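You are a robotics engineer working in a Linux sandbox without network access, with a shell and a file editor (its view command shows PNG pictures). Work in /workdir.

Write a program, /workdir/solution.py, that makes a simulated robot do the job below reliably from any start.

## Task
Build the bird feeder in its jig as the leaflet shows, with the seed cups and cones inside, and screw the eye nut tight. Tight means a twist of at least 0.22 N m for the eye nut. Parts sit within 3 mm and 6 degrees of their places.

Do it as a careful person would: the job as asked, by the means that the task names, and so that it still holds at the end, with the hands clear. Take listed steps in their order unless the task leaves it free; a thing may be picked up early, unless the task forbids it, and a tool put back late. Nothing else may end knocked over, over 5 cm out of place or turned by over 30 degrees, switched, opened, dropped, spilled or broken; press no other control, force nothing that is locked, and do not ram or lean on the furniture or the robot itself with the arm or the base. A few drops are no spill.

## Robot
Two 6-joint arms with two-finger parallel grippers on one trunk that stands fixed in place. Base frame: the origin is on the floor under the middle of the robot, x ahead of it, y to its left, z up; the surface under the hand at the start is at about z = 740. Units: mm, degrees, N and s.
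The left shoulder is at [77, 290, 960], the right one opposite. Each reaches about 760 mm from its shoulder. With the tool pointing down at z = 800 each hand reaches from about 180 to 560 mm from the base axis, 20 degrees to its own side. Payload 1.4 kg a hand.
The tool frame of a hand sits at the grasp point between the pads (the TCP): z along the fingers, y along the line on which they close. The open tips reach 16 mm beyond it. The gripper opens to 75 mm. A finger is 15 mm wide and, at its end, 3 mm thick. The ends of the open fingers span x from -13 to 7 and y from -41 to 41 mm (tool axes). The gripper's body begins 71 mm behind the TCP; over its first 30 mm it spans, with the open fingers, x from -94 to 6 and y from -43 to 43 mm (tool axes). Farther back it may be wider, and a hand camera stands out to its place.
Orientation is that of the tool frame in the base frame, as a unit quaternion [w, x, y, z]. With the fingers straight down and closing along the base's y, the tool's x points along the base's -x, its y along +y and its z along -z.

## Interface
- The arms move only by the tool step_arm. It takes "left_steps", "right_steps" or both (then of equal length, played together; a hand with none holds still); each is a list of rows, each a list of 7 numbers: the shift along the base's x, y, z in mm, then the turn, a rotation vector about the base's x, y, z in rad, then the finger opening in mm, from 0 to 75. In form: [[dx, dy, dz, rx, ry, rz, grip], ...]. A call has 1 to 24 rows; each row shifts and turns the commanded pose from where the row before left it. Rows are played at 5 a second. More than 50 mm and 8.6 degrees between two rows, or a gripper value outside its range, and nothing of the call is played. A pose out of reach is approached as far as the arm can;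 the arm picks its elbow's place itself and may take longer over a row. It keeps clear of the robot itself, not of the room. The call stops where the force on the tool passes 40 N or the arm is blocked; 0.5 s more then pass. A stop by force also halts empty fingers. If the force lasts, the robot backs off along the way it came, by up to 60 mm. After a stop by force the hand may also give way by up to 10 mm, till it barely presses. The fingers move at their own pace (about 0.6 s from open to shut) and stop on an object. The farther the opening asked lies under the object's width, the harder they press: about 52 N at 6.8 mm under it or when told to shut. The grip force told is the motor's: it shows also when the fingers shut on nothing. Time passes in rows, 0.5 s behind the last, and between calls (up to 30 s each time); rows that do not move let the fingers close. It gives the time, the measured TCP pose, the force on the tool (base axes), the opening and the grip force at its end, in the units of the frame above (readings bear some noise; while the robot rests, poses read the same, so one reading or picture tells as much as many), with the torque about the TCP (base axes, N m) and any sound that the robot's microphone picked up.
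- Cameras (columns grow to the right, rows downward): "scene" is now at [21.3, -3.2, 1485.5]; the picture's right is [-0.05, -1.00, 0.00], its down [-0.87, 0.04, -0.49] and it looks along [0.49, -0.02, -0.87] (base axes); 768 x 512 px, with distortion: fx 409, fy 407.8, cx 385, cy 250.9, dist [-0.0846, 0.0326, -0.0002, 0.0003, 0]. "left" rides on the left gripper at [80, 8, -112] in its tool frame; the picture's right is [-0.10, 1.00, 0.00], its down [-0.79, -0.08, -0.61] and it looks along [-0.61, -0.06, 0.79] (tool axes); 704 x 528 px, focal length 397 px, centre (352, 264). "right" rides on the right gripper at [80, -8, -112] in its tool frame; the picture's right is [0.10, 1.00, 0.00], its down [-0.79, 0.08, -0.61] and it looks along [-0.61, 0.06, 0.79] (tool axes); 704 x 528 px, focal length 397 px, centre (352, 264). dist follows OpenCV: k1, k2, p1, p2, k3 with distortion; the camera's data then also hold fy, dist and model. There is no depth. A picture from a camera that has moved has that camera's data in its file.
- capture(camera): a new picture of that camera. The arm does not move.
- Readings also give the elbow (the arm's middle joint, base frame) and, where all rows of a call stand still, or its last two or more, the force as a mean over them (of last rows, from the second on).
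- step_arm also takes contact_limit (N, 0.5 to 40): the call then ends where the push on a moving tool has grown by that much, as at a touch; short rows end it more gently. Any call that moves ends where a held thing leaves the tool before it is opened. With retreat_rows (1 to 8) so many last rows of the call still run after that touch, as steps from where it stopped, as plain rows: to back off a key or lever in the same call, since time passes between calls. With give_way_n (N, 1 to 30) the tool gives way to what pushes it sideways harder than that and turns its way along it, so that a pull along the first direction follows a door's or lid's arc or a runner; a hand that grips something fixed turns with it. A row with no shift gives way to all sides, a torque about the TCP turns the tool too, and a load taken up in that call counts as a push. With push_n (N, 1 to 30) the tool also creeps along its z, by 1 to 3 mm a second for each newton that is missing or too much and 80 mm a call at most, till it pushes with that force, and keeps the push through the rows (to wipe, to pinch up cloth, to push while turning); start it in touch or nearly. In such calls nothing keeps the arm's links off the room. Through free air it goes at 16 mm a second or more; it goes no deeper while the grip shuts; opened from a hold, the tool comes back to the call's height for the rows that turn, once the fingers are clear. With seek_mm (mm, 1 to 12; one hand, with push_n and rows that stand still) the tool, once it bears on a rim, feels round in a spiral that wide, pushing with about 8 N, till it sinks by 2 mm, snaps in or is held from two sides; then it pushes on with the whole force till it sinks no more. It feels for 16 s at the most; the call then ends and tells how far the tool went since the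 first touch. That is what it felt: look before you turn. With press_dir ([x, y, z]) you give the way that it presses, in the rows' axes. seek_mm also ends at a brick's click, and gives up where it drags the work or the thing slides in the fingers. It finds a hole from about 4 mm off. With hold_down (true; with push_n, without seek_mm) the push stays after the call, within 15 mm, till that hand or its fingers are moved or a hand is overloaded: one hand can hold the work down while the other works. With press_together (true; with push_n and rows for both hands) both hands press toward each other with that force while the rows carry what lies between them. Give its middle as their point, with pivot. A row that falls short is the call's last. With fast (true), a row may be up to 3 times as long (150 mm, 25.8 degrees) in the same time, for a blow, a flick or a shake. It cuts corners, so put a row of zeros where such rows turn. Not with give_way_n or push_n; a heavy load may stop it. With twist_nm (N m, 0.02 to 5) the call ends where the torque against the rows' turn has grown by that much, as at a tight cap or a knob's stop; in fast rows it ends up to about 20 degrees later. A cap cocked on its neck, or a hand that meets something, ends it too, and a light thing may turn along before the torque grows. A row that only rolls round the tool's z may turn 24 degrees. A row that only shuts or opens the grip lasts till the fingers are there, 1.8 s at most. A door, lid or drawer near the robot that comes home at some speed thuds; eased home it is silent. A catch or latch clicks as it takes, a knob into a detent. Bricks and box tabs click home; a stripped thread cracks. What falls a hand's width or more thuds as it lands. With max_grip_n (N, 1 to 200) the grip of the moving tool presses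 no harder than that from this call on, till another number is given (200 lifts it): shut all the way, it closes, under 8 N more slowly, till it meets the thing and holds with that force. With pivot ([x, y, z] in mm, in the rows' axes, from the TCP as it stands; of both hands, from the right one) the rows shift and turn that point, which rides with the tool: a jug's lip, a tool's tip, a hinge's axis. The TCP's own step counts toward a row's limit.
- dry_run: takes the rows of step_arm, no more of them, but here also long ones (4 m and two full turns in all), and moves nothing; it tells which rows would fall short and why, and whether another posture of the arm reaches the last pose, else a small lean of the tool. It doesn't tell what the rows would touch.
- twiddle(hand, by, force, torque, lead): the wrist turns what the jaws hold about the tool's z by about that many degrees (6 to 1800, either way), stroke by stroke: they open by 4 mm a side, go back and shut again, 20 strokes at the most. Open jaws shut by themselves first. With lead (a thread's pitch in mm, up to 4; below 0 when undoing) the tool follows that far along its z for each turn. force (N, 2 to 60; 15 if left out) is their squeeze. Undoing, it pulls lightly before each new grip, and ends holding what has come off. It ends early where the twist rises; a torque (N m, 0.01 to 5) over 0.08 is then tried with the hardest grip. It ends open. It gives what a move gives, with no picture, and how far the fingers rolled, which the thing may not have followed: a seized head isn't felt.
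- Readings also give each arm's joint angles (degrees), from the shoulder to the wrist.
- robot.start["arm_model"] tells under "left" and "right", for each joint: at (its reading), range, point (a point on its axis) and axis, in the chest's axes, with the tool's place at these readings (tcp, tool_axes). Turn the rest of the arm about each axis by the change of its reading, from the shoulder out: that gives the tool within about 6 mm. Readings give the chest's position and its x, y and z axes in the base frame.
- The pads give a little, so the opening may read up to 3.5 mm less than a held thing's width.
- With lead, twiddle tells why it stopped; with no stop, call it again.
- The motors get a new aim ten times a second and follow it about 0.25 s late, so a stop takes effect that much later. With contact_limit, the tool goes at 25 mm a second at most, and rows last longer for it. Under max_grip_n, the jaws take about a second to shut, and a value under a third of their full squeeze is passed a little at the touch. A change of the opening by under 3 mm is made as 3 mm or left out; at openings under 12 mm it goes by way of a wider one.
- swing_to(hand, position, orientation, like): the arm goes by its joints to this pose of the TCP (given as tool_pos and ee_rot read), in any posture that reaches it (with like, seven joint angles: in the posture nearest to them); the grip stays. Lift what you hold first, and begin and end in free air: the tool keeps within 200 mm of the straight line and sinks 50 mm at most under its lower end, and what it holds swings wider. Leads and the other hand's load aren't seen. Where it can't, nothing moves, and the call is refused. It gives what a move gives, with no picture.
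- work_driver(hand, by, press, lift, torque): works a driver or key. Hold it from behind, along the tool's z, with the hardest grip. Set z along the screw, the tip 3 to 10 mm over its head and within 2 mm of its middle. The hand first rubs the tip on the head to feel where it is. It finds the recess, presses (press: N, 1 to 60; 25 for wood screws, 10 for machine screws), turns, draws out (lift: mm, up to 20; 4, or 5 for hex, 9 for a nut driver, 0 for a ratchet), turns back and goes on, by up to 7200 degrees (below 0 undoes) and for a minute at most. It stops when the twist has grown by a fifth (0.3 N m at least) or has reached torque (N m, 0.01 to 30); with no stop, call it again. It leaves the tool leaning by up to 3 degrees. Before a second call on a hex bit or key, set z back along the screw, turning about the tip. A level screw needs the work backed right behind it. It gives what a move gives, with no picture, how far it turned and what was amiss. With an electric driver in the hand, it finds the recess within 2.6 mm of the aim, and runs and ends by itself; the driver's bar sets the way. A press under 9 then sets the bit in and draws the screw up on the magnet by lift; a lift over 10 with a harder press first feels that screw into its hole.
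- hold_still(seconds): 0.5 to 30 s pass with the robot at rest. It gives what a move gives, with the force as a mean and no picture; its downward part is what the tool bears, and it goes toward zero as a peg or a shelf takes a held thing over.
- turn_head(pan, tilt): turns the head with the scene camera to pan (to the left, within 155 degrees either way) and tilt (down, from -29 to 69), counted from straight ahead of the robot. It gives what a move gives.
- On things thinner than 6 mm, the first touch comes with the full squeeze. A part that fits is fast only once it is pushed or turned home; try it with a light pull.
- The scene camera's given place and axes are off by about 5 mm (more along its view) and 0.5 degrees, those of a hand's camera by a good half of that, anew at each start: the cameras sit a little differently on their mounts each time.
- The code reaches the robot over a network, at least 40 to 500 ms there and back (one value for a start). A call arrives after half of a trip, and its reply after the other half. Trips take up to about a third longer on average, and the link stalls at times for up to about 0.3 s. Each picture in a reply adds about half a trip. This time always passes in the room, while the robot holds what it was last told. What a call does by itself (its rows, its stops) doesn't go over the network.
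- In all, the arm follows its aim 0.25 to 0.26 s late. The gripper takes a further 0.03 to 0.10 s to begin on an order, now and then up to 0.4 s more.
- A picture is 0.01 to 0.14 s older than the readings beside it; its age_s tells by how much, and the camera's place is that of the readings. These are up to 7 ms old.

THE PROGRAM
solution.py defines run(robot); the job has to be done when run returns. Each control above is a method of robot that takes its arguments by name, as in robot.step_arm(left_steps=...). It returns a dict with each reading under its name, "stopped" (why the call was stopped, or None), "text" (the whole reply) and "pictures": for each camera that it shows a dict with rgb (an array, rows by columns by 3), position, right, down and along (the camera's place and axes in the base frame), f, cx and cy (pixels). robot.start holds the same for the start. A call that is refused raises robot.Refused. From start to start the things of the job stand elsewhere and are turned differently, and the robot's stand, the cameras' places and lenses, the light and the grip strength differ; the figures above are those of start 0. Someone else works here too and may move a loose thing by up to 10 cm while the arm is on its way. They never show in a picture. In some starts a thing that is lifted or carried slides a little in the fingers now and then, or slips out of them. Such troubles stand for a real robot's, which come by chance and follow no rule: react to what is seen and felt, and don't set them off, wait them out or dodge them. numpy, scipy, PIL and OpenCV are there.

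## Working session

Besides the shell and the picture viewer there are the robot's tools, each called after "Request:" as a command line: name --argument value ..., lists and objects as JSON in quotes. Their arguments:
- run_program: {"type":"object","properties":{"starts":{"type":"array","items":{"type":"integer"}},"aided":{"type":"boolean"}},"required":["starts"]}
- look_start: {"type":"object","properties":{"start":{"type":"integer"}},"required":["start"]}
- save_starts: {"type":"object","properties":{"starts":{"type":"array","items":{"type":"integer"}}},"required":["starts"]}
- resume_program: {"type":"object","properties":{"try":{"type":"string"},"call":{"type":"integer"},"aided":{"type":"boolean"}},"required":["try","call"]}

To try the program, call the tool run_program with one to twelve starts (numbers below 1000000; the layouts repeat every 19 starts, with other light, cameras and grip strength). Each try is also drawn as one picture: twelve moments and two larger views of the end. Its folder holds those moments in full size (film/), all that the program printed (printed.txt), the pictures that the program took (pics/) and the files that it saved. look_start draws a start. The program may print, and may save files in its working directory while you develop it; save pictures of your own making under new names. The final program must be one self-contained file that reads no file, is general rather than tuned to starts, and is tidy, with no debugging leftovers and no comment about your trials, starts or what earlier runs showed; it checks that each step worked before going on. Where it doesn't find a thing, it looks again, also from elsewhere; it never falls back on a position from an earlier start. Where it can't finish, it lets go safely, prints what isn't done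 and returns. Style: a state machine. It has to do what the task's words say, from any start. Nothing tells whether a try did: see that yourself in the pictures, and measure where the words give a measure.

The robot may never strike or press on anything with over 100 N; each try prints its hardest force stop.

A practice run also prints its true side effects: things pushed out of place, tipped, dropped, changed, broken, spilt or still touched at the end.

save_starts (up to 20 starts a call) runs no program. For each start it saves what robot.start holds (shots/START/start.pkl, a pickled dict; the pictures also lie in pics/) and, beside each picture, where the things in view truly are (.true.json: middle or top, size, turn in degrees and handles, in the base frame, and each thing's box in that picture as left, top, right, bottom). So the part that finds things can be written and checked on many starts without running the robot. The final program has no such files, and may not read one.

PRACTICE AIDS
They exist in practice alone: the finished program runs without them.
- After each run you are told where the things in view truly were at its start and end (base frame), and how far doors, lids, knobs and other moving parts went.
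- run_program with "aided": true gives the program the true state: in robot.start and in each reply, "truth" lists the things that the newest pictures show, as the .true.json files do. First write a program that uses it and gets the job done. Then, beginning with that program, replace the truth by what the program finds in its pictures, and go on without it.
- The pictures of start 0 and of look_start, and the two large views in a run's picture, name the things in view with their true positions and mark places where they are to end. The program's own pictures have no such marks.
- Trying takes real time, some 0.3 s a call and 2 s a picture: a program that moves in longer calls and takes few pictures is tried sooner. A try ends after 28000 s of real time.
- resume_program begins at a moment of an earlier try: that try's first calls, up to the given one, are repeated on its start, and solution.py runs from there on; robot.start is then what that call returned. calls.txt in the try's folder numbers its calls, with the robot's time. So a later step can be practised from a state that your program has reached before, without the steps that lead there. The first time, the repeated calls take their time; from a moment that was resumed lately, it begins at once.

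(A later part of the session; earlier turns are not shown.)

```bash
cd /workdir && cat src/a_head.py src/b_shapes.py src/c_arm.py
```

```text
"""Builds the bird feeder in its jig, step by step as the leaflet shows."""
import copy
import heapq
import itertools
from dataclasses import dataclass
from functools import cached_property, lru_cache

import cv2
import numpy as np
from scipy.sparse.csgraph import dijkstra
from scipy.spatial import ConvexHull, cKDTree
from scipy.spatial.transform import Rotation

HANDS = ("left", "right")
X, Y, Z = np.eye(3)
RNG = np.random.default_rng(1)
SPHERE = Rotation.random(120, random_state=1).apply(Z)


# ---------------------------------------------------------------- poses (4 x 4, mm)

def unit(v):
    return v / np.maximum(np.linalg.norm(v, axis=-1, keepdims=True), 1e-9)


def rotation(vector):
    return cv2.Rodrigues(np.asarray(vector, float))[0]


def rotation_vector(matrix):
    return Rotation.from_matrix(matrix).as_rotvec()


def frame(position=(0, 0, 0), axes=None):
    pose = np.eye(4)
    pose[:3, 3] = position
    if axes is not None:
        pose[:3, :3] = axes
    return pose


def shift(x=0.0, y=0.0, z=0.0):
    return frame((x, y, z))


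def turn(axis, degrees):
    return frame(axes=rotation(axis * np.radians(degrees)))


def inverse(pose):
    return frame(-pose[:3, :3].T @ pose[:3, 3], pose[:3, :3].T)


def apply(pose, points):
    return points @ pose[:3, :3].T + pose[:3, 3]


def moved(pose, offset):
    return frame(pose[:3, 3] + offset, pose[:3, :3])


def nudged(pose, twist):
    """The pose shifted by twist[:3] and turned by twist[3:] about its own origin (base axes)."""
    return frame(pose[:3, 3] + twist[:3], rotation(twist[3:]) @ pose[:3, :3])


def twist_between(start, end):
    return np.r_[end[:3, 3] - start[:3, 3], rotation_vector(end[:3, :3] @ start[:3, :3].T)]


def gap(a, b):
    """Distance (mm) and angle (degrees) between two poses."""
    twist = twist_between(a, b)
    return np.linalg.norm(twist[:3]), np.degrees(np.linalg.norm(twist[3:]))


def unspun(pose, like):
    """The pose, turned about its own z to be nearest to another."""
    relative = pose[:3, :3].T @ like[:3, :3]
    return pose @ turn(Z, np.degrees(np.arctan2(relative[1, 0] - relative[0, 1], relative[0, 0] + relative[1, 1])))


def spread(mm, degrees):
    """Covariance of a twist."""
    return np.diag(np.r_[np.ones(3) * mm, np.radians(np.ones(3) * degrees)] ** 2)


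def skew(v):
    return np.array([[0, -v[2], v[1]], [v[2], 0, -v[0]], [-v[1], v[0], 0]])


def lever(offset):
    """Maps a twist about one point to the same motion about a point that far off."""
    matrix = np.eye(6)
    matrix[:3, 3:] = -skew(offset)
    return matrix


# ---------------------------------------------------------------- solids

class Convex:
    """The convex hull of some points, with its face planes and edges."""

    def __init__(self, points):
        hull = ConvexHull(np.asarray(points, float))
        self.corners = hull.points[hull.vertices]
        planes = np.unique(hull.equations.round(6), axis=0)
        self.normals, self.offsets = planes[:, :3], planes[:, 3]
        self.centre = (self.corners.min(0) + self.corners.max(0)) / 2
        self.radius = np.linalg.norm(self.corners - self.centre, axis=1).max()
        self.triangles = hull.points[hull.simplices]
        self.edges = []
        for i, neighbours in enumerate(hull.neighbors):
            for k, j in enumerate(neighbours):
                first, second = hull.equations[i, :3], hull.equations[j, :3]
                if j > i and first @ second < 0.9999:
                    self.edges.append((*np.delete(self.triangles[i], k, 0), first, second))

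    def planes_within(self, whole):
        """The face planes; as a cut in another solid, less those where it opens to the outside."""
        planes = np.c_[self.normals, self.offsets]
        if whole is self:
            return planes
        on_face = abs(self.normals @ self.corners.T + self.offsets[:, None]) < 0.01
        beyond = on_face @ self.corners / on_face.sum(1, keepdims=True) + 0.2 * self.normals
        return planes[(beyond @ whole.normals.T + whole.offsets).max(1) < 0]

    def span(self, origin, rays):
        """Where the rays enter and leave."""
        slope = rays @ self.normals.T + 1e-12
        reach = -(self.normals @ origin + self.offsets) / slope
        return np.where(slope < 0, reach, -np.inf).max(1), np.where(slope > 0, reach, np.inf).min(1)


def box(xs, ys, zs):
    return Convex(list(itertools.product(xs, ys, zs)))


def slab(outline, half):
    """An outline in x and z, with a thickness along y."""
    return Convex([(x, y, z) for x, z in outline for y in (-half, half)])


def lathe(profile, pose=np.eye(4), sides=24):
    """A solid of revolution about z, from (radius, height) pairs."""
    angles = np.arange(sides) * 2 * np.pi / sides
    return Convex(apply(pose, np.array([(r * np.cos(a), r * np.sin(a), z) for r, z in profile for a in angles])))


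def rod(radius, zs, pose=np.eye(4), sides=16):
    return lathe([(radius, z) for z in zs], pose, sides)


def hoop(radius, wire, height):
    """The pieces of a ring that stands in the plane of x and z."""
    cuts = [[(np.cos(a) * (radius + wire * np.cos(b)), wire * np.sin(b), height + np.sin(a) * (radius + wire * np.cos(b)))
             for b in np.arange(14) * np.pi / 7] for a in np.arange(19) * np.pi / 9]
    return [Convex(a + b) for a, b in zip(cuts, cuts[1:])]


def both(half):
    return -half, half


class Shape:
    """A union of convex pieces, each given as (solid, cuts taken out of it...)."""

    def __init__(self, *pieces, spacing=1.5):
        self.pieces = [piece if isinstance(piece, tuple) else (piece,) for piece in pieces]
        self.corners = np.vstack([piece[0].corners for piece in self.pieces])
        self.centre = (self.corners.min(0) + self.corners.max(0)) / 2
        self.radius = np.linalg.norm(self.corners - self.centre, axis=1).max()
        self.spacing = spacing
        self._outline = self._skin = None
        planes = [solid.planes_within(piece[0]) for piece in self.pieces for solid in piece]
        self.faces = max(map(len, planes))
        self.planes = np.float32([np.resize(each, (self.faces, 4)) for each in planes]).transpose(1, 0, 2).reshape(-1, 4)
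        self.first_solids = np.cumsum([0] + [len(piece) for piece in self.pieces[:-1]])
        self.is_cut = np.array([[k > 0] for piece in self.pieces for k in range(len(piece))])

    def distance(self, points):
        """How far each point is outside the shape, at the least."""
        if not len(points):
            return np.zeros(0)
        if len(points) > 3000:
            return np.concatenate([self.distance(some) for some in np.array_split(points, len(points) // 2000 + 1)])
        heights = self.planes[:, :3] @ points.T.astype(np.float32) + self.planes[:, 3:]
        distances = heights.reshape(self.faces, len(self.is_cut), len(points)).max(0)
        if len(self.is_cut) > len(self.pieces):
            distances = np.maximum.reduceat(np.where(self.is_cut, 1e-3 - distances, distances), self.first_solids)
        return distances.min(0)

    def cast(self, origin, rays):
        """How far each unit ray goes before it meets the shape."""
        depth = np.full(len(rays), np.inf)
        for solid, *cuts in self.pieces:
            near = rays_near(origin, rays, solid.centre, solid.radius)
            if not len(near):
                continue
            enter, leave = solid.span(origin, rays[near])
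            hit = leave > np.maximum(enter, 0)
            near, enter, leave = near[hit], enter[hit], leave[hit]
            spans = [cut.span(origin, rays[near]) for cut in cuts]
            for start, end in spans * 2:
                enter = np.where((start - 0.01 < enter) & (enter < end), end, enter)
            depth[near] = np.minimum(depth[near], np.where(enter < leave - 0.01, enter, np.inf))
        return depth

    @property
    def outline(self):
        """Points along the edges: place, tangent, way out, two face normals, whether round, length."""
        if self._outline is None:
            rows = []
            for piece in self.pieces:
                for solid in piece:
                    for a, b, first, second in solid.edges:
                        smooth = first @ second > 0.88
                        if smooth and solid is not piece[0]:
                            continue
                        length = np.linalg.norm(b - a)
                        count = int(length / self.spacing + 0.77) or 1
                        rows += [[*(a + (b - a) * (k + 0.5) / count), *((b - a) / length), *first, *second,
                                  smooth, length / count] for k in range(count)]
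            rows = np.array(rows)
            place, tangent, first, second = (rows[:, k:k + 3] for k in (0, 3, 6, 9))
            smooth = rows[:, 12] > 0
            angles = (np.arange(24)[:, None, None] + 0.37) * np.pi / 12
            around = np.cos(angles) * first + np.sin(angles) * np.cross(tangent, first)
            outside = self.distance((place + 0.2 * around).reshape(-1, 3)).reshape(24, -1) > 0
            share = outside.sum(0)
            keep = np.where(smooth, abs(share - 12) <= 3, (share % 24 > 0) & (abs(share - 12) > 1))
            out = unit((around * outside[..., None]).sum(0))
            first, second = (normal * np.sign((normal * out).sum(1, keepdims=True) + 1e-9) for normal in (first, second))
            self._outline = [column[keep] for column in (place, tangent, out, first, second, smooth, rows[:, 13],
                                                         (np.arange(len(rows)) * 0.6180339887) % 1)]
        return self._outline

    @cached_property
    def wire(self):
        """Points along the edges of the uncut pieces, some 15 mm apart."""
        points = np.vstack([np.linspace(a, b, int(np.linalg.norm(b - a) / 15) + 2)
                            for piece in self.pieces for a, b, *_ in piece[0].edges])
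        return np.unique(points.round(3), axis=0)

    @property
    def skin(self):
        """Points all over the surface, a few mm apart."""
        if self._skin is None:
            points = [self.outline[0]]
            for piece in self.pieces:
                for a, b, c in piece[0].triangles:
                    count = int(np.linalg.norm(np.cross(b - a, c - a)) / (4 * self.spacing ** 2))
                    weights = (np.arange(count)[:, None] * (0.7548776662, 0.5698402910) + 0.5) % 1
                    weights = np.where(weights.sum(1, keepdims=True) > 1, 1 - weights, weights)
                    points.append(a + weights @ np.array([b - a, c - a]))
            points = np.vstack(points)
            points = points[abs(self.distance(points)) < 0.1]
            self._skin = points[np.unique((points / (2 * self.spacing)).round(), axis=0, return_index=True)[1]]
        return self._skin


def rays_near(origin, rays, centre, radius):
    offset = centre - origin
    square = offset @ offset - radius ** 2
    return np.arange(len(rays)) if square <= 0 else np.flatnonzero(rays @ offset > np.sqrt(square))



# ---------------------------------------------------------------- the arms' geometry

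UPPER_ARM, FOREARM, FOREARM_BEND, WRIST_LINK = 264.0, 252.24, 13.76, 74.0
TCP_FROM_WRIST = np.array([44.0, 0.0, 166.3])
LOWEST = np.array([-140.0, -80.0, 23.0, -85.0, 8.0, -114.0])
HIGHEST = np.array([165.0, 110.0, 165.0, 85.0, 172.0, 114.0])
SIDE = {"left": -1, "right": 1}
AJAR, EMPTY = 14, 1.5


def arm_base(hand):
    return np.array([60.0, -300.0 * SIDE[hand], 960.1])


def joint_frames(hand, q):
    """The frame behind each joint, and last that of the tool."""
    side = SIDE[hand]
    steps = (frame(arm_base(hand)) @ turn(Z, side * q[0]),
             shift(20) @ turn(Y, q[1]),
             shift(z=UPPER_ARM) @ turn(Y, q[2] - FOREARM_BEND),
             shift(z=FOREARM) @ turn(Y, q[3] + FOREARM_BEND),
             shift(z=WRIST_LINK) @ turn(X, side * (q[4] - 90)),
             turn(Z, side * q[5]),
             frame(TCP_FROM_WRIST))
    return np.array(list(itertools.accumulate(steps, np.matmul)))


def tool_pose(hand, q):
    return joint_frames(hand, q)[-1]


def jacobian(hand, q):
    """The tool's twist for one degree of each joint."""
    frames = joint_frames(hand, q)
    axes = frames[range(6), :3, (2, 1, 1, 1, 0, 2)] * np.array([SIDE[hand], 1, 1, 1, SIDE[hand], SIDE[hand]])[:, None]
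    return np.vstack([np.cross(axes, frames[6, :3, 3] - frames[:6, :3, 3]).T, axes.T]) * np.pi / 180


def joints_for(hand, poses):
    """The joint angles that give these tool poses; beyond its reach the elbow's angle runs out of range."""
    side, axes = SIDE[hand], poses[..., :3, :3]
    wrist = poses[..., :3, 3] - axes @ TCP_FROM_WRIST - arm_base(hand)
    yaw = np.arctan2(wrist[..., 1], wrist[..., 0])
    cos, sin = np.cos(yaw)[..., None], np.sin(yaw)[..., None]
    ahead, across = cos * axes[..., 0, :] + sin * axes[..., 1, :], cos * axes[..., 1, :] - sin * axes[..., 0, :]
    pitch = np.arctan2(ahead[..., 2], axes[..., 2, 2]) % (2 * np.pi)
    out = np.hypot(wrist[..., 0], wrist[..., 1]) - 20 - WRIST_LINK * np.sin(pitch)
    up = wrist[..., 2] - WRIST_LINK * np.cos(pitch)
    fold = (out ** 2 + up ** 2 - UPPER_ARM ** 2 - FOREARM ** 2) / (2 * UPPER_ARM * FOREARM)
    elbow = np.arccos(fold.clip(-1, 1))
    shoulder = np.arctan2(out, up) - np.arctan2(FOREARM * np.sin(elbow), UPPER_ARM + FOREARM * np.cos(elbow))
    q = np.degrees(np.stack([side * yaw, shoulder, elbow, pitch - shoulder - elbow,
                             -side * np.arcsin(across[..., 2].clip(-1, 1)),
                             side * np.arctan2(across[..., 0], across[..., 1])], -1))
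    q[..., 2] -= 100 * np.maximum(fold - 1, 0)
    return q + (0, 0, FOREARM_BEND, -FOREARM_BEND, 90, 0)


def slack(q):
    """Degrees to the nearest joint limit."""
    return np.minimum(q - LOWEST, HIGHEST - q).min(-1)


def read_pose(reply, hand):
    return frame(reply[hand + "_tool_pos"], Rotation.from_quat(np.roll(reply[hand + "_ee_rot"], -1)).as_matrix())


def picture_pose(picture):
    axes = Rotation.from_matrix(np.array([picture[k] for k in ("right", "down", "along")]).T).as_matrix()
    return frame(picture["position"], axes)


FINGER = ((16.1, -2.7, 5.1, 0.1, 2.6), (14.1, -6.0, 5.6, 0, 3.0), (-2.1, -20.9, 5.7, 0.2, 5.8), (-11.9, -30.0, 5.8, 0.9, 7.6),
          (-26.0, -42.2, 5.8, 1.7, 13.4), (-34.5, -52.9, 5.9, 2.8, 19.5), (-44.2, -66.6, 5.9, 4.6, 28.6))


def finger(sign, opening):
    """The pieces of one finger, from its cross-sections: z, back, front, inner face, outer face."""
    return [Convex([(x, sign * (opening / 2 + y), z) for z, back, front, *faces in pair for x in (back, front) for y in faces])
            for pair in zip(FINGER, FINGER[1:])]


PALM = [box((-97, 9), both(48), (-104, -68)), box((-94, 6), both(45), (-68, -56)), rod(32, (-200, -104), shift(-44), 10)]
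HAND_CAMERA = [box((-20, 66), both(16), (-130, -108)), box((60, 100), both(26), (-138, -98))]


@lru_cache(None)
def gripper(opening, camera=True):
    ends = [box(xs, sign * (opening / 2 + np.array(ys)), zs) for sign in (-1, 1)
            for xs, ys, zs in (((-9.5, 6), (0, 3), (4, 16)), ((-91, 6), (4.6, 30), (-56, -44)))]
    return Shape(*finger(-1, opening), *finger(1, opening), *ends, *PALM, *HAND_CAMERA * camera, spacing=3)


BALLS = ([(1, (0, 0, z), 45) for z in (90, 150, 210)] + [(2, (0, 0, 0), 60)]
         + [(2, (-58 * (1 - k), 0, 14 + 238 * k), 44) for k in np.linspace(0, 1, 7)]
         + [(3, (0, 0, 50), 42), (3, (-55, 0, WRIST_LINK), 42), (4, (0, 0, 0), 40)])
BALL_LINKS, BALL_PLACES, BALL_RADII = (np.array(column) for column in zip(*BALLS))
ROBOT_STAND, ROUND_STAND = (
    Shape(box((-70, 162 + pad), both(412 + pad), (868 - pad, 895 + pad)), rod(45 + pad, (895, 1560), shift(-40)),
          *[rod(50 + pad, (895, 1010), shift(*arm_base(hand)[:2])) for hand in HANDS]) for pad in (0, 12))


def ball_centres(hand, q):
    """The middles of the balls that stand for the arm's links."""
    frames = joint_frames(hand, q)[BALL_LINKS]
    return np.einsum("nij,nj->ni", frames[:, :3, :3], BALL_PLACES) + frames[:, :3, 3]
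```

```bash
cd /workdir && cat src/d_kit.py src/e_drive.py
```

```text
# ---------------------------------------------------------------- the kit; its origin is the middle of the base's top

TABLE_HEIGHT = 740.0
MAT_TOP, TABLE_TOP, ROD_TOP, ROOF_PITCH = -30.0, -38.0, 146.7, 22.0
SIGNS = (-1, 1)


def roof(x):
    return 107.0 - abs(x) * np.tan(np.radians(ROOF_PITCH))


def on_roof(x):
    return shift(x, 0, roof(x)) @ turn(Y, np.sign(x) * ROOF_PITCH)


def mirrored(*outline):
    return [(sign * x, z) for sign in SIGNS for x, z in outline]


BASE = Shape(
    (box(both(70.1), both(95.1), (-20, 0)),
     *[box(both(20.2), (s * 71.8, s * 84.2), (-18, 0)) for s in SIGNS],
     *[rod(15.3, (-15, 0), shift(s * 32), 32) for s in SIGNS],
     *[box((s * 45, s * 70.1), (t * 39.8, t * 50.2), (-15.1, -4.7)) for s in SIGNS for t in SIGNS]),
    rod(2.9, (0, ROD_TOP)), *[rod(2.9, (0, 15.7), shift(0, s * 45)) for s in SIGNS])
JIG_AND_RACKS = Shape(
    box(both(78.2), both(103.1), (MAT_TOP, -20)),
    *[(box((s * 50.2, s * 78.2), (t * 75.1, t * 103.1), (-20, -12)),
       box((s * 50.2, s * 70.1), (t * 75.1, t * 95.1), (-20, -12))) for s in SIGNS for t in SIGNS],
    box((-35.3, 115.3), (-215.8, -134.2), (MAT_TOP, -14)),
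    *[box((x - 5, x + 5), (122, 400), (MAT_TOP, -22)) for x in (-15, 95)],
    *[box((x - 3.9, x + 3.9), (125, 284.6), (MAT_TOP, -22)) for x in (-145.5, -110.5)],
    *[box((x - 8, x + 8), (-375, -235), (MAT_TOP, -20)) for x in (0, 80)],
    *[box((x - 8, x + 8), (y + t * 3.5, y + t * 9.7), (-20, -11)) for x in (0, 80) for y in (-255, -305) for t in SIGNS],
    *[rod(2.5, (MAT_TOP, -16), shift(-115, y)) for y in (-160.3, -230.3)])
MAT = Shape(box((-190, 149.7), both(409.7), (TABLE_TOP, MAT_TOP)), spacing=4)
TABLE = Shape(box((-220, 500), both(900), (TABLE_TOP - 100, TABLE_TOP)))
LEAFLET = Shape(box((165, 400), (-330, 330), (TABLE_TOP, 40)), box((200, 400), (-330, 330), (40, 130)),
                box((240, 400), (-330, 330), (130, 260)))

TURNED = [turn(Z, angle) for angle in (0, 180)]
ROUND = [turn(Z, angle) for angle in range(0, 360, 15)]


def pinches(points, width, cost=0.0, axes=np.eye(4), depths=(0, 6, 10)):
    """Places where the pads can take a part, closing along y of the given axes."""
    return [(shift(*point) @ axes, width, cost + 0.02 * abs(point[0]), depths) for point in points]


@dataclass(eq=False)
class Kind:
    """One kind of part: its shape, the turns that leave it alike, how it can be held and how it can lie."""
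    name: str
    shape: Shape
    twins: list
    pinches: list
    rests: list
    tones: tuple
    squeeze: float = 200

    @property
    def long(self):
        return self.shape.radius > 50

    @property
    def round(self):
        return len(self.twins) >= len(ROUND)

    @cached_property
    def template(self):
        """A few points on the edges (place, direction, face normals, whether round), and a few inside."""
        place, tangent, _, first, second, smooth, length, _ = self.shape.outline
        chosen = RNG.choice(len(place), 130, p=length / length.sum())
        direction = np.where(smooth[:, None], unit(first + second), tangent)
        inner = RNG.uniform(self.shape.corners.min(0), self.shape.corners.max(0), (600, 3))
        inner = inner[self.shape.distance(inner) < -1.5][:24]
        return *[column[chosen].astype(np.float32) for column in (place, direction, first, second)], smooth[chosen], inner

    @cached_property
    def grasps(self):
        """Poses of the tool in the part's frame, with the width held and how poor the hold is."""
        found = []
        for pinch, width, cost, depths in self.pinches:
            for depth, lean, flip in itertools.product(depths, range(0, 360, 10), TURNED):
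                pose = pinch @ turn(Y, lean) @ flip @ shift(2.5 - 0.2 * depth, 0, -depth)
                if gripper(width + 2).distance(apply(inverse(pose), self.shape.skin)).min() > 0:
                    found.append((pose, width, cost + 0.1 * depth))
        return [np.array(column) for column in zip(*found)]


# Tones: red over green and green over blue (as logarithms, less those of the mat), and how busy the texture is,
# each as a mean and a spread.
WOOD = (((0.37, 0.44, 0.05), (0.06, 0.06, 0.1)),)
RED = (((0.97, 0.2, 0.03), (0.15, 0.1, 0.1)),)
GREEN = (((-0.37, 0.35, 0.03), (0.1, 0.08, 0.1)),)
SEEDS = (((0.28, 0.5, 0.11), (0.06, 0.08, 0.05)),)
PAPER = (((0.13, 0.19, 0.03), (0.06, 0.08, 0.04)), ((0.21, 0.41, 0.035), (0.04, 0.06, 0.02)))
STEEL = (((0.08, 0.1, 0.15), (0.1, 0.12, 0.08)), ((0.19, 0.24, 0.07), (0.05, 0.06, 0.06)))
BACKGROUND = (((0.26, 0.39, 0.01), (0.035, 0.04, 0.02)), ((0, 0, 0.01), (0.04, 0.05, 0.02)))

ACROSS = turn(X, 90)
PERCH = Kind("perch", Shape(box(both(33), both(5), both(5))),
             [turn(X, angle) @ end for angle in range(0, 360, 90) for end in TURNED],
             pinches([(x, 0, 0) for x in (5, 12, 18, 24)], 10, depths=(6, 10)), [np.eye(4)], WOOD)
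CUP = Kind("seed cup", Shape(rod(15.1, (0, 36), sides=24), spacing=1), ROUND,
           pinches([(0, 0, z) for z in (22, 28)], 30, depths=(3, 8)), [np.eye(4), turn(Y, 90)], PAPER, 25)
CONE = Kind("cone", Shape(lathe([(13.3, 0), (17.2, 7), (18.5, 17), (17.8, 29), (14.8, 41), (10, 50), (4, 54)]), spacing=1), ROUND,
            pinches([(0, 0, 20)], 36, depths=(2, 6)), [np.eye(4), turn(Y, 100)], SEEDS, 25)
GABLE = Kind("gable", Shape(
    (box(both(72), both(6), (0, 24.4)), *[box((s * 58.5, s * 65.7), both(6), (11.6, 24.4)) for s in SIGNS]),
    box(both(20), both(6), (-16, 0)),
    *[slab(mirrored(*pair), 6) for pair in (((58.5, 24.4), (39.9, 29.2)), ((39.9, 29.2), (32, 43.3)),
                                            ((32, 43.3), (35.9, 59.4)))],
    (slab(mirrored((35.9, 59.4), (56, 73.7), (56, roof(56)), (7.7, roof(7.7))), 6), box(both(7.7), both(6), (85.2, 104))),
    *[rod(2.9, (0, 9.1), on_roof(s * x)) for s in SIGNS for x in (19.4, 50)]), TURNED,
    pinches([(0, 0, 72), (0, 0, 55), (24, 0, 80), (42, 0, 78), (20, 0, 45), (45, 0, 13)], 12, depths=(0, 6))
    + pinches([(0, 0, -8)], 40, 2, turn(Z, 90), (6, 10)), [ACROSS], WOOD)
RAIL = Kind("side rail", Shape((box(both(94), both(3), both(13)),
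                                *[box((s * 71.2, s * 85), both(3), (-13, -5.2)) for s in SIGNS])), TURNED,
            pinches([(x, 0, 4) for x in (0, 15, 28, 42, 56)], 6) + pinches([(x, 0, 0) for x in (0, 50)], 26, 2, ACROSS, (10, 13)),
            [ACROSS, np.eye(4), turn(X, 180)], RED)
BEAM = Kind("ridge beam", Shape((box(both(94), both(7), both(12)), box(both(3.5), both(3.5), both(12)),
                                 *[box((s * 71.3, s * 84.8), both(7), (-12, -6.4)) for s in SIGNS])), TURNED,
            pinches([(x, 0, 3) for x in (0, 16, 30, 44, 58)], 14) + pinches([(x, 0, 0) for x in (0, 25, 50)], 24, 2, ACROSS, (6, 10)),
            [np.eye(4), ACROSS, turn(X, 180)], WOOD)
SLAT = Kind("roof slat", Shape((box(both(100), both(16), both(3.5)), *[rod(3.5, both(3.5), shift(s * 78)) for s in SIGNS])),
            [end @ face for end in TURNED for face in (np.eye(4), turn(X, 180))],
            pinches([(x, 0, 0) for x in (0, 20, 38, 55)], 32, depths=(8, 11, 13, 14.3)), [np.eye(4)], GREEN)
BOARD = Kind("ridge board", Shape((Convex([(x, y, z) for x in both(100) for y, z in mirrored((15, 0), (15, 12), (12, 15))]),
                                   Convex([(x, y, z) for x in both(100) for y, z in mirrored((15, 0), (0, 6))]),
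                                   box(both(3.6), both(3.6), (0, 15)))), TURNED,
             pinches([(x, 0, 6) for x in (0, 18, 36, 54, 72)], 30, depths=(7, 10, 12)), [np.eye(4), turn(X, 180), ACROSS], RED)
BEAD = Kind("spacer", Shape((rod(11.1, both(5.1), sides=24), rod(3.4, both(5.1))), spacing=1),
            [spin @ face for spin in ROUND for face in (np.eye(4), turn(X, 180))],
            pinches([(0, 0, 0)], 22, depths=(8, 11, 13)), [np.eye(4), ACROSS], WOOD)
NUT = Kind("eye nut", Shape((rod(10.5, (0, 14.2), sides=24), rod(3.6, (0, 8))), *hoop(12.5, 3.4, 28.7), spacing=1), TURNED,
           pinches([(0, 0, 38)], 7, depths=(2,)) + pinches([(0, 0, 28.7)], 32, 1, turn(Z, 90), (8, 12))
           + [pinch for angle in range(0, 180, 30) for pinch in pinches([(0, 0, 7)], 21, 0, turn(Z, angle), (8, 11))],
           [np.eye(4), turn(X, 104.5)], STEEL)

RACKED = ([(PERCH, shift(-127.7, 142 + 42 * k, -17), 0) for k in range(4)]
          + [(SLAT, shift(40, 142 + 60 * k, -18.5), 0) for k in range(4)]
          + [(GABLE, shift(40, y, -14), 16) for y in (-150, -200)]
          + [(RAIL, shift(40, y, -7), 9) for y in (-255, -305)])
LOOSE = (CUP, CUP, CONE, CONE, BEAM, BOARD, BEAD, NUT)


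@dataclass(eq=False)
class Seat:
    """A part's place in the feeder, and the way it goes in.

    The gates are the distances short of home at which something has to enter; the nose is the point that enters first,
    or the middle of two that lie the reach to either side. It may be let go at one of the stops, rolled by one of the rolls.
    """
    kind: Kind
    pose: np.ndarray
    way: np.ndarray
    gates: tuple
    nose: tuple
    reach: float = 0.0
    stops: tuple = (0,)
    rolls: tuple = (0,)

    @property
    def travel(self):
        return self.gates[0]


ALONG = turn(Z, 90)
LEAFLET_STEPS = (
    [Seat(PERCH, shift(s * 81, t * 45, -10), -s * X, (22,), (-s * 33, 0, 0)) for s in (1, -1) for t in SIGNS],
    [Seat(CUP, shift(s * 32, 0, -15), -Z, (15,), (0, 0, 0), stops=(0, 7)) for s in (1, -1)],
    [Seat(CONE, shift(0, s * 45), -Z, (15.7,), (0, 0, 0)) for s in SIGNS],
    [Seat(GABLE, shift(0, s * 78), -Z, (16,), (0, 0, -16), 20) for s in (1, -1)],
    [Seat(RAIL, shift(s * 62.1, 0, 16.8) @ ALONG, -Z, (12.6, 7.8), (0, 0, -5.2), 78, (0, 4)) for s in (1, -1)],
    [Seat(BEAM, shift(0, 0, 91.6) @ ALONG, -Z, (67.1, 24.3, 5.6), (0, 0, -12), 78, (0, 15))],
    [Seat(SLAT, on_roof(x) @ shift(z=3.5) @ ALONG, -on_roof(x)[:3, 2], (9.1,), (0, 0, -3.5), 78, (0, 3.5, 6.2),
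          (0, 6, 11) if x > 0 else (0,)) for x in (50, 19.4, -19.4, -50)],
    [Seat(BOARD, shift(0, 0, 108.5) @ ALONG, -Z, (32.2,), (0, 0, 6), stops=(0, 8))],
    [Seat(BEAD, shift(0, 0, 128.5), -Z, (23.2,), (0, 0, -5.1), stops=(0, 6, 12))],
    [Seat(NUT, shift(0, 0, ROD_TOP - 2), -Z, (2,), (0, 0, 0))])


# ---------------------------------------------------------------- driving the arms

DEAD_BAND = np.array([0.14, 0.27, 0.32, 0.58, 0.52, 0.52])
STIFFNESS = np.array([6, 7.5, 7, 0.25, 0.2, 0.17])
QUIVER = DEAD_BAND * np.array([[1, 1, -1, 1, 1, 1], [-1, 1, -1, 1, -1, -1], [-1, -1, 1, -1, -1, -1], [1, -1, 1, -1, 1, 1]])


class Trouble(Exception):
    """A move could not be made, or did not end as it should."""


def nominal_mount(hand):
    """The hand's camera in the tool frame."""
    place = np.array([80.0, -8.0 * SIDE[hand], -112.0])
    along = unit(np.array([0, 0, -9.0]) - place)
    right = unit(np.cross(along, Z))
    return frame(place, np.array([right, np.cross(along, right), along]).T)


class Arm:
    """One arm: its readings, and a Kalman filter for how far it truly stands from them.

    The filter holds the joints' offsets, their drift with posture, a shift of the arm's base and a twist of the tool.
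    """

    DRIFT = np.array([0.12, 0.15, 0.2, 0.3, 0.3, 0.25])

    def __init__(self, hand, reply):
        self.hand, self.mount = hand, nominal_mount(hand)
        self.state = np.zeros(21)
        self.cov = np.diag(np.r_[1, 1, 1.2, 2.2, 2.5, 2.2, self.DRIFT, 8, 8, 1, 1, 1, 1, np.radians([0.3] * 3)] ** 2)
        self.q = self.aim = joints_for(hand, read_pose(reply, hand))
        self.told_mount = inverse(read_pose(reply, hand)) @ picture_pose(reply["pictures"][hand])
        self.grip = 75.0
        self.read(reply)

    def read(self, reply):
        self.width = reply[self.hand + "_grip_width"]
        self.force, self.moment = np.array(reply[self.hand + "_wrist_force"]), np.array(reply[self.hand + "_moment"])
        self.stands_at(read_pose(reply, self.hand))

    def stands_at(self, reading):
        q = joints_for(self.hand, reading)
        kept = np.exp(-(abs(q - self.q).clip(0, 1) * 0.2 + np.linalg.norm(q - self.q) / 60))
        fade = np.r_[np.ones(6), kept, np.ones(9)]
        self.state *= fade
        self.cov *= np.outer(fade, fade)
        self.cov[6:12, 6:12] += np.diag((1 - kept ** 2) * self.DRIFT ** 2)
        self.q = q

    @property
    def offsets(self):
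        return self.state[:6] + self.state[6:12]

    def pose_at(self, q):
        return moved(tool_pose(self.hand, q + self.offsets), self.state[12:15]) @ nudged(np.eye(4), self.state[15:])

    @property
    def pose(self):
        return self.pose_at(self.q)

    def joints(self, poses):
        """The readings at which the tool truly has these poses."""
        bare = shift(*-self.state[12:15]) @ poses @ inverse(nudged(np.eye(4), self.state[15:]))
        return joints_for(self.hand, bare) - self.offsets

    def strain(self, point, force):
        """How far the joints' aims must lie beyond them for this force (N) to act at the point."""
        rows = lever(point - self.pose[:3, 3]) @ jacobian(self.hand, self.q)
        return force @ rows[:3] * 0.18 / np.pi / STIFFNESS

    def camera(self):
        """The camera's pose, its covariance, and how it depends on the filter's state."""
        tool, joints = self.pose, jacobian(self.hand, self.q + self.offsets)
        camera = tool @ self.mount
        rows = lever(camera[:3, 3] - tool[:3, 3]) @ np.hstack([joints, joints, np.eye(6, 3), np.kron(np.eye(2), tool[:3, :3])])
        return camera, rows @ self.cov @ rows.T + spread(0.12, 0.03), rows

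    def learn(self, pose, cov):
        """Takes in where a picture has shown the camera to be."""
        camera, before, rows = self.camera()
        gain = self.cov @ rows.T @ np.linalg.inv(before)
        self.state += gain @ twist_between(camera, pose)
        self.cov -= gain @ (before - cov) @ gain.T


class Drive:
    """Sends the arms along paths of joint angles, and makes up for what the joints' friction holds back."""

    def __init__(self, robot):
        self.robot = robot
        self.arms = [Arm(hand, robot.start) for hand in HANDS]

    def other(self, arm):
        return self.arms[1 - self.arms.index(arm)]

    def step(self, arm, twists, **options):
        rows = [[*map(float, twist), float(arm.grip)] for twist in twists]
        reply = self.robot.step_arm(**{arm.hand + "_steps": rows}, **options)
        for each in self.arms:
            each.read(reply)
        return reply

    def play(self, arm, aims, **options):
        """Gives the joints these aims, one a row."""
        aims = np.clip(aims, LOWEST - 2.5, HIGHEST + 2.5)
        commands = [tool_pose(arm.hand, q) for q in (arm.aim, *aims)]
        twists = []
        for twist in map(twist_between, commands, commands[1:]):
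            count = int(max(np.linalg.norm(twist[:3]) / 49, np.degrees(np.linalg.norm(twist[3:])) / 8.5)) + 1
            twists += [twist / count] * count
        for first in range(0, len(twists), 24):
            reply = self.step(arm, twists[first:first + 24], **options)
            if reply["stopped"] or "out of reach" in reply["text"]:
                arm.aim = arm.q
                raise Trouble(reply["stopped"] or "a pose was out of reach")
        arm.aim = aims[-1]

    def follow(self, arm, path, **options):
        """Plays a path of postures through free air, leading each joint by its dead band."""
        postures = np.vstack([arm.q, *path, path[-1]])
        leads = [arm.aim - arm.q]
        for change in np.diff(postures, axis=0):
            leads.append(np.where(abs(change) > 0.02, np.sign(change) * DEAD_BAND, leads[-1].clip(-DEAD_BAND, DEAD_BAND)))
        self.play(arm, (postures + leads)[1:], **options)

    def sweep(self, arm, postures, pace=38.0):
        """Goes through the postures, on straight lines of the joints, with a gentle start and end."""
        corners = np.vstack([arm.q, *postures])
        fine = np.vstack([np.linspace(a, b, 40)[1:] for a, b in zip(corners, corners[1:])])
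        tools = [tool_pose(arm.hand, q) for q in np.vstack([arm.q, fine])]
        spent = np.cumsum([max(mm / pace, degrees / 6.5, 1e-6) for mm, degrees in map(gap, tools, tools[1:])])
        count = int(spent[-1]) + 4
        speed = np.minimum(np.minimum(np.arange(1, count + 1), np.arange(count, 0, -1)) / 3, 1)
        times = np.cumsum(speed) / speed.sum() * spent[-1]
        self.follow(arm, np.array([np.interp(times, np.r_[0, spent], np.r_[first, column])
                                   for first, column in zip(arm.q, fine.T)]).T)

    def line(self, arm, *goals, pace=5.0, **options):
        """Moves the tool through the goals on straight lines, by at most pace mm a row."""
        poses = []
        for start, goal in zip((arm.pose, *goals), goals):
            twist, (mm, degrees) = twist_between(start, goal), gap(start, goal)
            count = int(max(mm, 2 * degrees) / pace) + 1
            poses += [nudged(start, twist * (k + 1) / count) for k in range(count)]
        self.follow(arm, arm.joints(np.array(poses)), **options)

    def glide(self, arm, goal, rows=2, strain=0.0, **options):
        """Moves the aims to the goal while they quiver less and less, so that friction holds no joint back."""
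        end = arm.joints(goal) + strain
        sizes = np.r_[np.linspace(1.5, 1.2, rows + 2), 1.1, 1.0, 0.9, 0.8, 0.7, 0.5, 0, 0]
        shares = np.minimum(np.arange(1, len(sizes) + 1) / rows, 1)[:, None]
        self.play(arm, arm.aim + shares * (end - arm.aim) + sizes[:, None] * np.resize(QUIVER, (len(sizes), 6)), **options)

    def settle(self, arm, goal, rows=2):
        """Glides to a goal in free air, after which the joints stand at their aims."""
        self.glide(arm, goal, rows)
        arm.aim = (arm.q + arm.aim) / 2

    def relax(self, arm):
        self.play(arm, [arm.q] * 2)

    def set_grip(self, arm, opening, **options):
        arm.grip = float(np.clip(opening, 0, 75))
        self.step(arm, np.zeros((1, 6)), **options)
```

```bash
cd /workdir && cat src/g_world.py
```

```text
# ---------------------------------------------------------------- what is known of the table

SEEN = 0.4


def turned_cov(pose, cov):
    axes = np.kron(np.eye(2), pose[:3, :3])
    return axes @ cov @ axes.T


class World:
    """The jig, the parts and the robot's surroundings, kept up to date by looking."""

    def __init__(self, robot, drive):
        self.robot, self.drive = robot, drive
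        self.stand = Body(ROBOT_STAND, np.eye(4), traced=False)
        self.kit, self.fixtures, self.solids, self.parts, self.margin = None, [], [self.stand], [], 3.0
        self.missing, self.lost, self.tints, self.views = list(LOOSE), [], {}, {}

    def set_kit(self, kit):
        self.kit = kit
        self.fixtures = [Body(BASE, kit), Body(JIG_AND_RACKS, kit)]
        self.solids = [Body(MAT, kit), self.stand, Body(TABLE, kit, traced=False), Body(LEAFLET, kit, traced=False)]
        self.parts = [Part(kind.shape, kit @ pose, spread(0.5, 0.3), kind=kind, travel=travel) for kind, pose, travel in RACKED]

    def capture(self, camera):
        return View(self.robot.capture(camera=camera)["pictures"][camera])

    def refresh(self):
        """Brings up to date what goes with the arms."""
        self.stand.pose = shift(*np.mean([arm.state[12:15] for arm in self.drive.arms], axis=0))
        for part in self.parts:
            if part.holder:
                part.pose = part.holder.pose @ part.in_hand

    def bodies(self):
        """All that shows in a picture or hides something in it."""
        self.refresh()
        grippers = [Body(gripper(round(arm.width), False), arm.pose, traced=False) for arm in self.drive.arms]
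        return self.fixtures + self.solids[:2] + self.parts + grippers

    def room(self, arm=None, without=(), coming=()):
        """What the arm must keep clear of; with no arm named, all but the arms. Parts that lie about get a margin."""
        self.refresh()
        other = arm and self.drive.other(arm)
        parts = [part for part in self.parts if part not in without and part.holder in (None, other)]
        solids = [Body(ROUND_STAND, solid.pose) if solid is self.stand else solid for solid in self.solids]
        extra = [apply(part.pose, part.shape.skin + self.margin * RNG.permutation(np.resize(SPHERE, part.shape.skin.shape)))
                 for part in parts if part in self.strays()]
        if other:
            extra += [points for pose in (other.pose, *coming) for points in arm_skin(other, pose, other.width)]
        return Room(self.fixtures + parts, solids, extra)

    def floor(self, without=(), besides=()):
        return Floor(self.kit, self.fixtures + [part for part in self.parts if not part.holder and part not in without] + list(besides))

    def find_kit(self, view):
        """Finds the jig and its racks in the scene camera's picture; returns whether it did."""
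        height = TABLE_HEIGHT - TABLE_TOP
        self.set_kit(shift(450, 0, height))
        trace = Trace(view, self.fixtures + self.solids[:1] + self.parts, pitch=8)
        points = apply(inverse(self.kit), trace.points[::len(trace.points) // 300 + 1])
        bins = trace.bins()[::len(trace.points) // 300 + 1]
        places = np.array(list(itertools.product(range(280, 640, 7), range(-260, 260, 7), [height])), np.float32)
        guesses = []
        for yaw in range(-15, 16, 3):
            scores = view.edge_scores(places[:, None] + apply(turn(Z, yaw), points).astype(np.float32), bins, 2)
            guesses.append((scores.max(), shift(*places[scores.argmax()]) @ turn(Z, yaw)))
        self.set_kit(max(guesses, key=lambda guess: guess[0])[1])
        view.cov = spread(8, 1.5)
        bodies = self.fixtures + self.solids[:1] + self.parts
        support, _ = self.locate(view, bodies).support()
        kit = view.told @ inverse(view.pose) @ self.kit
        sight = kit[:3, 3] - view.told[:3, 3]
        kit = shift(*view.told[:3, 3] + sight * (height - view.told[2, 3]) / sight[2]) @ turn(Z, np.degrees(np.arctan2(kit[1, 0], kit[0, 0])))
        view.pose = kit @ inverse(self.kit) @ view.pose
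        self.set_kit(kit)
        return support > 0.2

    @staticmethod
    def locate(view, bodies, traced=None):
        """Moves the view till the picture fits the bodies."""
        priors, trace = {view: view.pose}, Trace(view, bodies, traced)
        view.pose = nudged(view.pose, -search([trace], bodies, view.pose[:3, 3], view.cov))
        adjust([Trace(view, bodies, traced)], [view], priors=priors)
        trace = Trace(view, bodies, traced)
        adjust([trace], [view], (1.4, 1, 0.8), priors=priors)
        return trace

    def scan(self, view, camera):
        """Makes a located picture ready to be searched; the mat tells the camera's colour cast."""
        bodies = self.bodies()
        points = apply(self.kit, np.array(list(itertools.product(range(-180, 140, 20), range(-400, 400, 20), [MAT_TOP + 0.5]))))
        points = points[in_sight(view.pose[:3, 3], points, bodies) & view.inside(view.project(points))]
        if len(points) > 40 or camera not in self.tints:
            self.tints[camera] = np.median(view.sample(tone_features(view), view.project(points)), 0) * np.float32((1, 1, 0))
        scan = Scan(view, self.tints[camera])
        scan.explain([Body(body.shape, body.pose, traced=body.traced) for body in bodies + self.solids[3:] if body not in self.loose()])
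        return scan

    def loose(self):
        return [part for part in self.parts if not part.seat and not part.holder]

    def strays(self):
        """The loose parts that are not in their racks."""
        return [part for part in self.loose() if not part.traced]

    def lose(self, part):
        part.holder = None
        self.parts.remove(part)
        self.missing.append(part.kind)
        self.lost.append(part)

    def confirm(self, scans):
        """Drops the loose parts that the scans don't show where they were."""
        for part in self.loose():
            views = [Trace(scan.view, scan.bodies + self.loose(), [part], 2).measure(3).support() for scan in scans]
            if max([share for share, count in views if count > 25], default=1) < 0.45:
                self.lose(part)

    def take_stock(self, scans, places, enough=1.5):
        """Looks for the missing parts near the places; returns the best guess that was too weak, if any."""
        scans, found = [scan.copy(self.loose()) for scan in scans], {}
        while self.missing:
            floor = self.floor()
            found = {kind: found.get(kind) or best_guess(scans, floor, kind, places, self.lost) for kind in self.missing}
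            score, part = found.pop(max(found, key=lambda kind: found[kind][0]))
            if score < enough:
                return part if score > 0.4 * enough else None
            self.missing.remove(part.kind)
            self.parts.append(part)
            for scan in scans:
                scan.explain([Body(part.shape, part.pose)])
            found = {kind: (score, other) for kind, (score, other) in found.items()
                     if part.shape.distance(apply(inverse(part.pose) @ other.pose, other.shape.skin)).min() > 5}
        self.lost = []
        return None

    def calibrate_mount(self, arm):
        """Finds how the hand's camera sits, from its view of the fingers at several openings."""
        views = []
        for opening in (75, 40, AJAR):
            self.drive.set_grip(arm, opening)
            views.append((self.capture(arm.hand), arm.width))
        arm.mount = fit_mount(views, nominal_mount(arm.hand))

    def look(self, arms, part=None):
        """Takes a picture with each of these hands' cameras, and corrects from them the arms and the part.

        Returns whether the pictures bear the part out.
        """
        views = {arm: self.capture(arm.hand) for arm in arms}
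        for arm, view in views.items():
            arm.stands_at(view.told @ inverse(arm.told_mount))
        bodies, priors, ties, adrift = self.bodies(), {}, [], []
        landmarks = [body for body in bodies if body.traced and body is not part]
        for arm, view in views.items():
            view.pose, view.cov, _ = arm.camera()
            priors[view] = view.pose
            trace = Trace(view, bodies, landmarks)
            if len(trace.owner) > 60:
                view.pose = nudged(view.pose, -search([trace], landmarks, view.pose[:3, 3], 1.5 * view.cov, 600))
                adjust([Trace(view, bodies, landmarks)], [view], (2, 1.4, 1), priors=priors)
            else:
                adrift.append(view)
        focus = [part] if part else []
        if part:
            expected = part.pose
            main = views[part.holder or arms[0]]
            if part.holder:
                part.pose = main.pose @ inverse(part.holder.mount) @ part.in_hand
                part.cov = turned_cov(part.holder.pose, part.play)
            elif main in adrift:
                carry = lever(part.pose[:3, 3] - main.pose[:3, 3])
                part.cov = part.cov + carry @ main.cov @ carry.T
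            priors[part] = self.match(part, [view for view in views.values() if view is main or view not in adrift], bodies)
            if part.holder:
                ties.append((main, part, inverse(main.pose) @ priors[part], part.cov))
                part.cov = None
            for view in set(adrift) - {main}:
                view.pose = nudged(view.pose, -search([Trace(view, bodies, focus, 2)], focus, view.pose[:3, 3], 3 * view.cov))
        for widths in ((2, 1.4, 1), (1.2, 1, 0.8, 0.8)):
            traces = [Trace(view, bodies, traced, pitch) for view in views.values() for traced, pitch in ((landmarks, 4), (focus, 2))]
            covs = adjust(traces, [*views.values(), *focus], widths, ties, priors)
        for arm, view in views.items():
            arm.learn(view.pose, covs[view])
        self.views = views
        if part:
            part.cov = covs[part] + spread(0.5, 0.5)
            self.support = borne_out(traces, part)
            if self.support < SEEN:
                part.pose = expected
                return False
            if part.kind.round:
                part.pose = unspun(part.pose, expected)
            if part.holder:
                part.in_hand = part.holder.mount @ inverse(main.pose) @ part.pose
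        return True

    @staticmethod
    def match(part, views, bodies):
        """Brings the part onto its edges, searching more widely if they are not where it should be.

        Returns the pose from which it is then expected not to stray.
        """
        expected, doubt, fits = part.pose, part.cov, []
        for widening in (1, 3, 6):
            part.pose, part.cov = expected, doubt * widening ** 2
            part.pose = nudged(expected, search([Trace(view, bodies, [part], 2) for view in views], [part], expected[:3, 3], part.cov))
            traces = [Trace(view, bodies, [part], 2) for view in views]
            adjust(traces, [part], (2, 1.4, 1, 1), priors={part: expected})
            fits.append((borne_out(traces, part) - 0.02 * widening, part.pose, expected if widening == 1 else part.pose))
            if fits[-1][0] > 0.62:
                break
        _, part.pose, expected = max(fits, key=lambda fit: fit[0])
        part.cov = doubt
        return expected


def borne_out(traces, part):
    shares, counts = np.array([trace.support([part]) for trace in traces]).T
    return shares @ counts / max(counts.sum(), 20)


def finger_edges(opening):
    """Points on those edges of the fingers that the hand's own camera sees."""
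    z, back, front, inner, outer = np.array(FINGER).T
    lines = [(a, b, int(1.2 * (a[2] - b[2])) + 1) for x, y in ((front, outer), (back, inner))
             for a, b in itertools.pairwise(np.c_[x, y + opening / 2, z])]
    lines.append((*[np.array([front[0], opening / 2 + y, z[0]]) for y in (0.7, 2.0)], 9))
    place = np.vstack([np.linspace(a, b, count, endpoint=False) for a, b, count in lines])
    tangent = np.vstack([np.tile(unit(b - a), (count, 1)) for a, b, count in lines])
    return *[np.vstack([points, points * (1, -1, 1)]) for points in (place, tangent)], np.zeros(2 * len(place), int)


def fit_mount(views, mount):
    """The camera's pose in the tool frame that fits these pairs of view and opening."""
    tool, traces, fits = Body(None, np.eye(4), spread(2.8, 0.07)), [], []
    for view, opening in views:
        view.pose = mount
        traces.append(Trace(view, [tool], edges=finger_edges(opening)))
    for start in [search(traces, [tool], np.zeros(3), 1.5 * tool.cov) for _ in range(4)]:
        tool.pose = nudged(np.eye(4), start)
        for widths in ((3, 2, 1.4, 1), (1.4, 1, 1, 0.8, 0.8)):
            adjust(traces, [tool], widths, priors={tool: np.eye(4)})
        fits.append((sum(trace.support()[0] for trace in traces), tool.pose))
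    return inverse(max(fits, key=lambda fit: fit[0])[1]) @ mount
```

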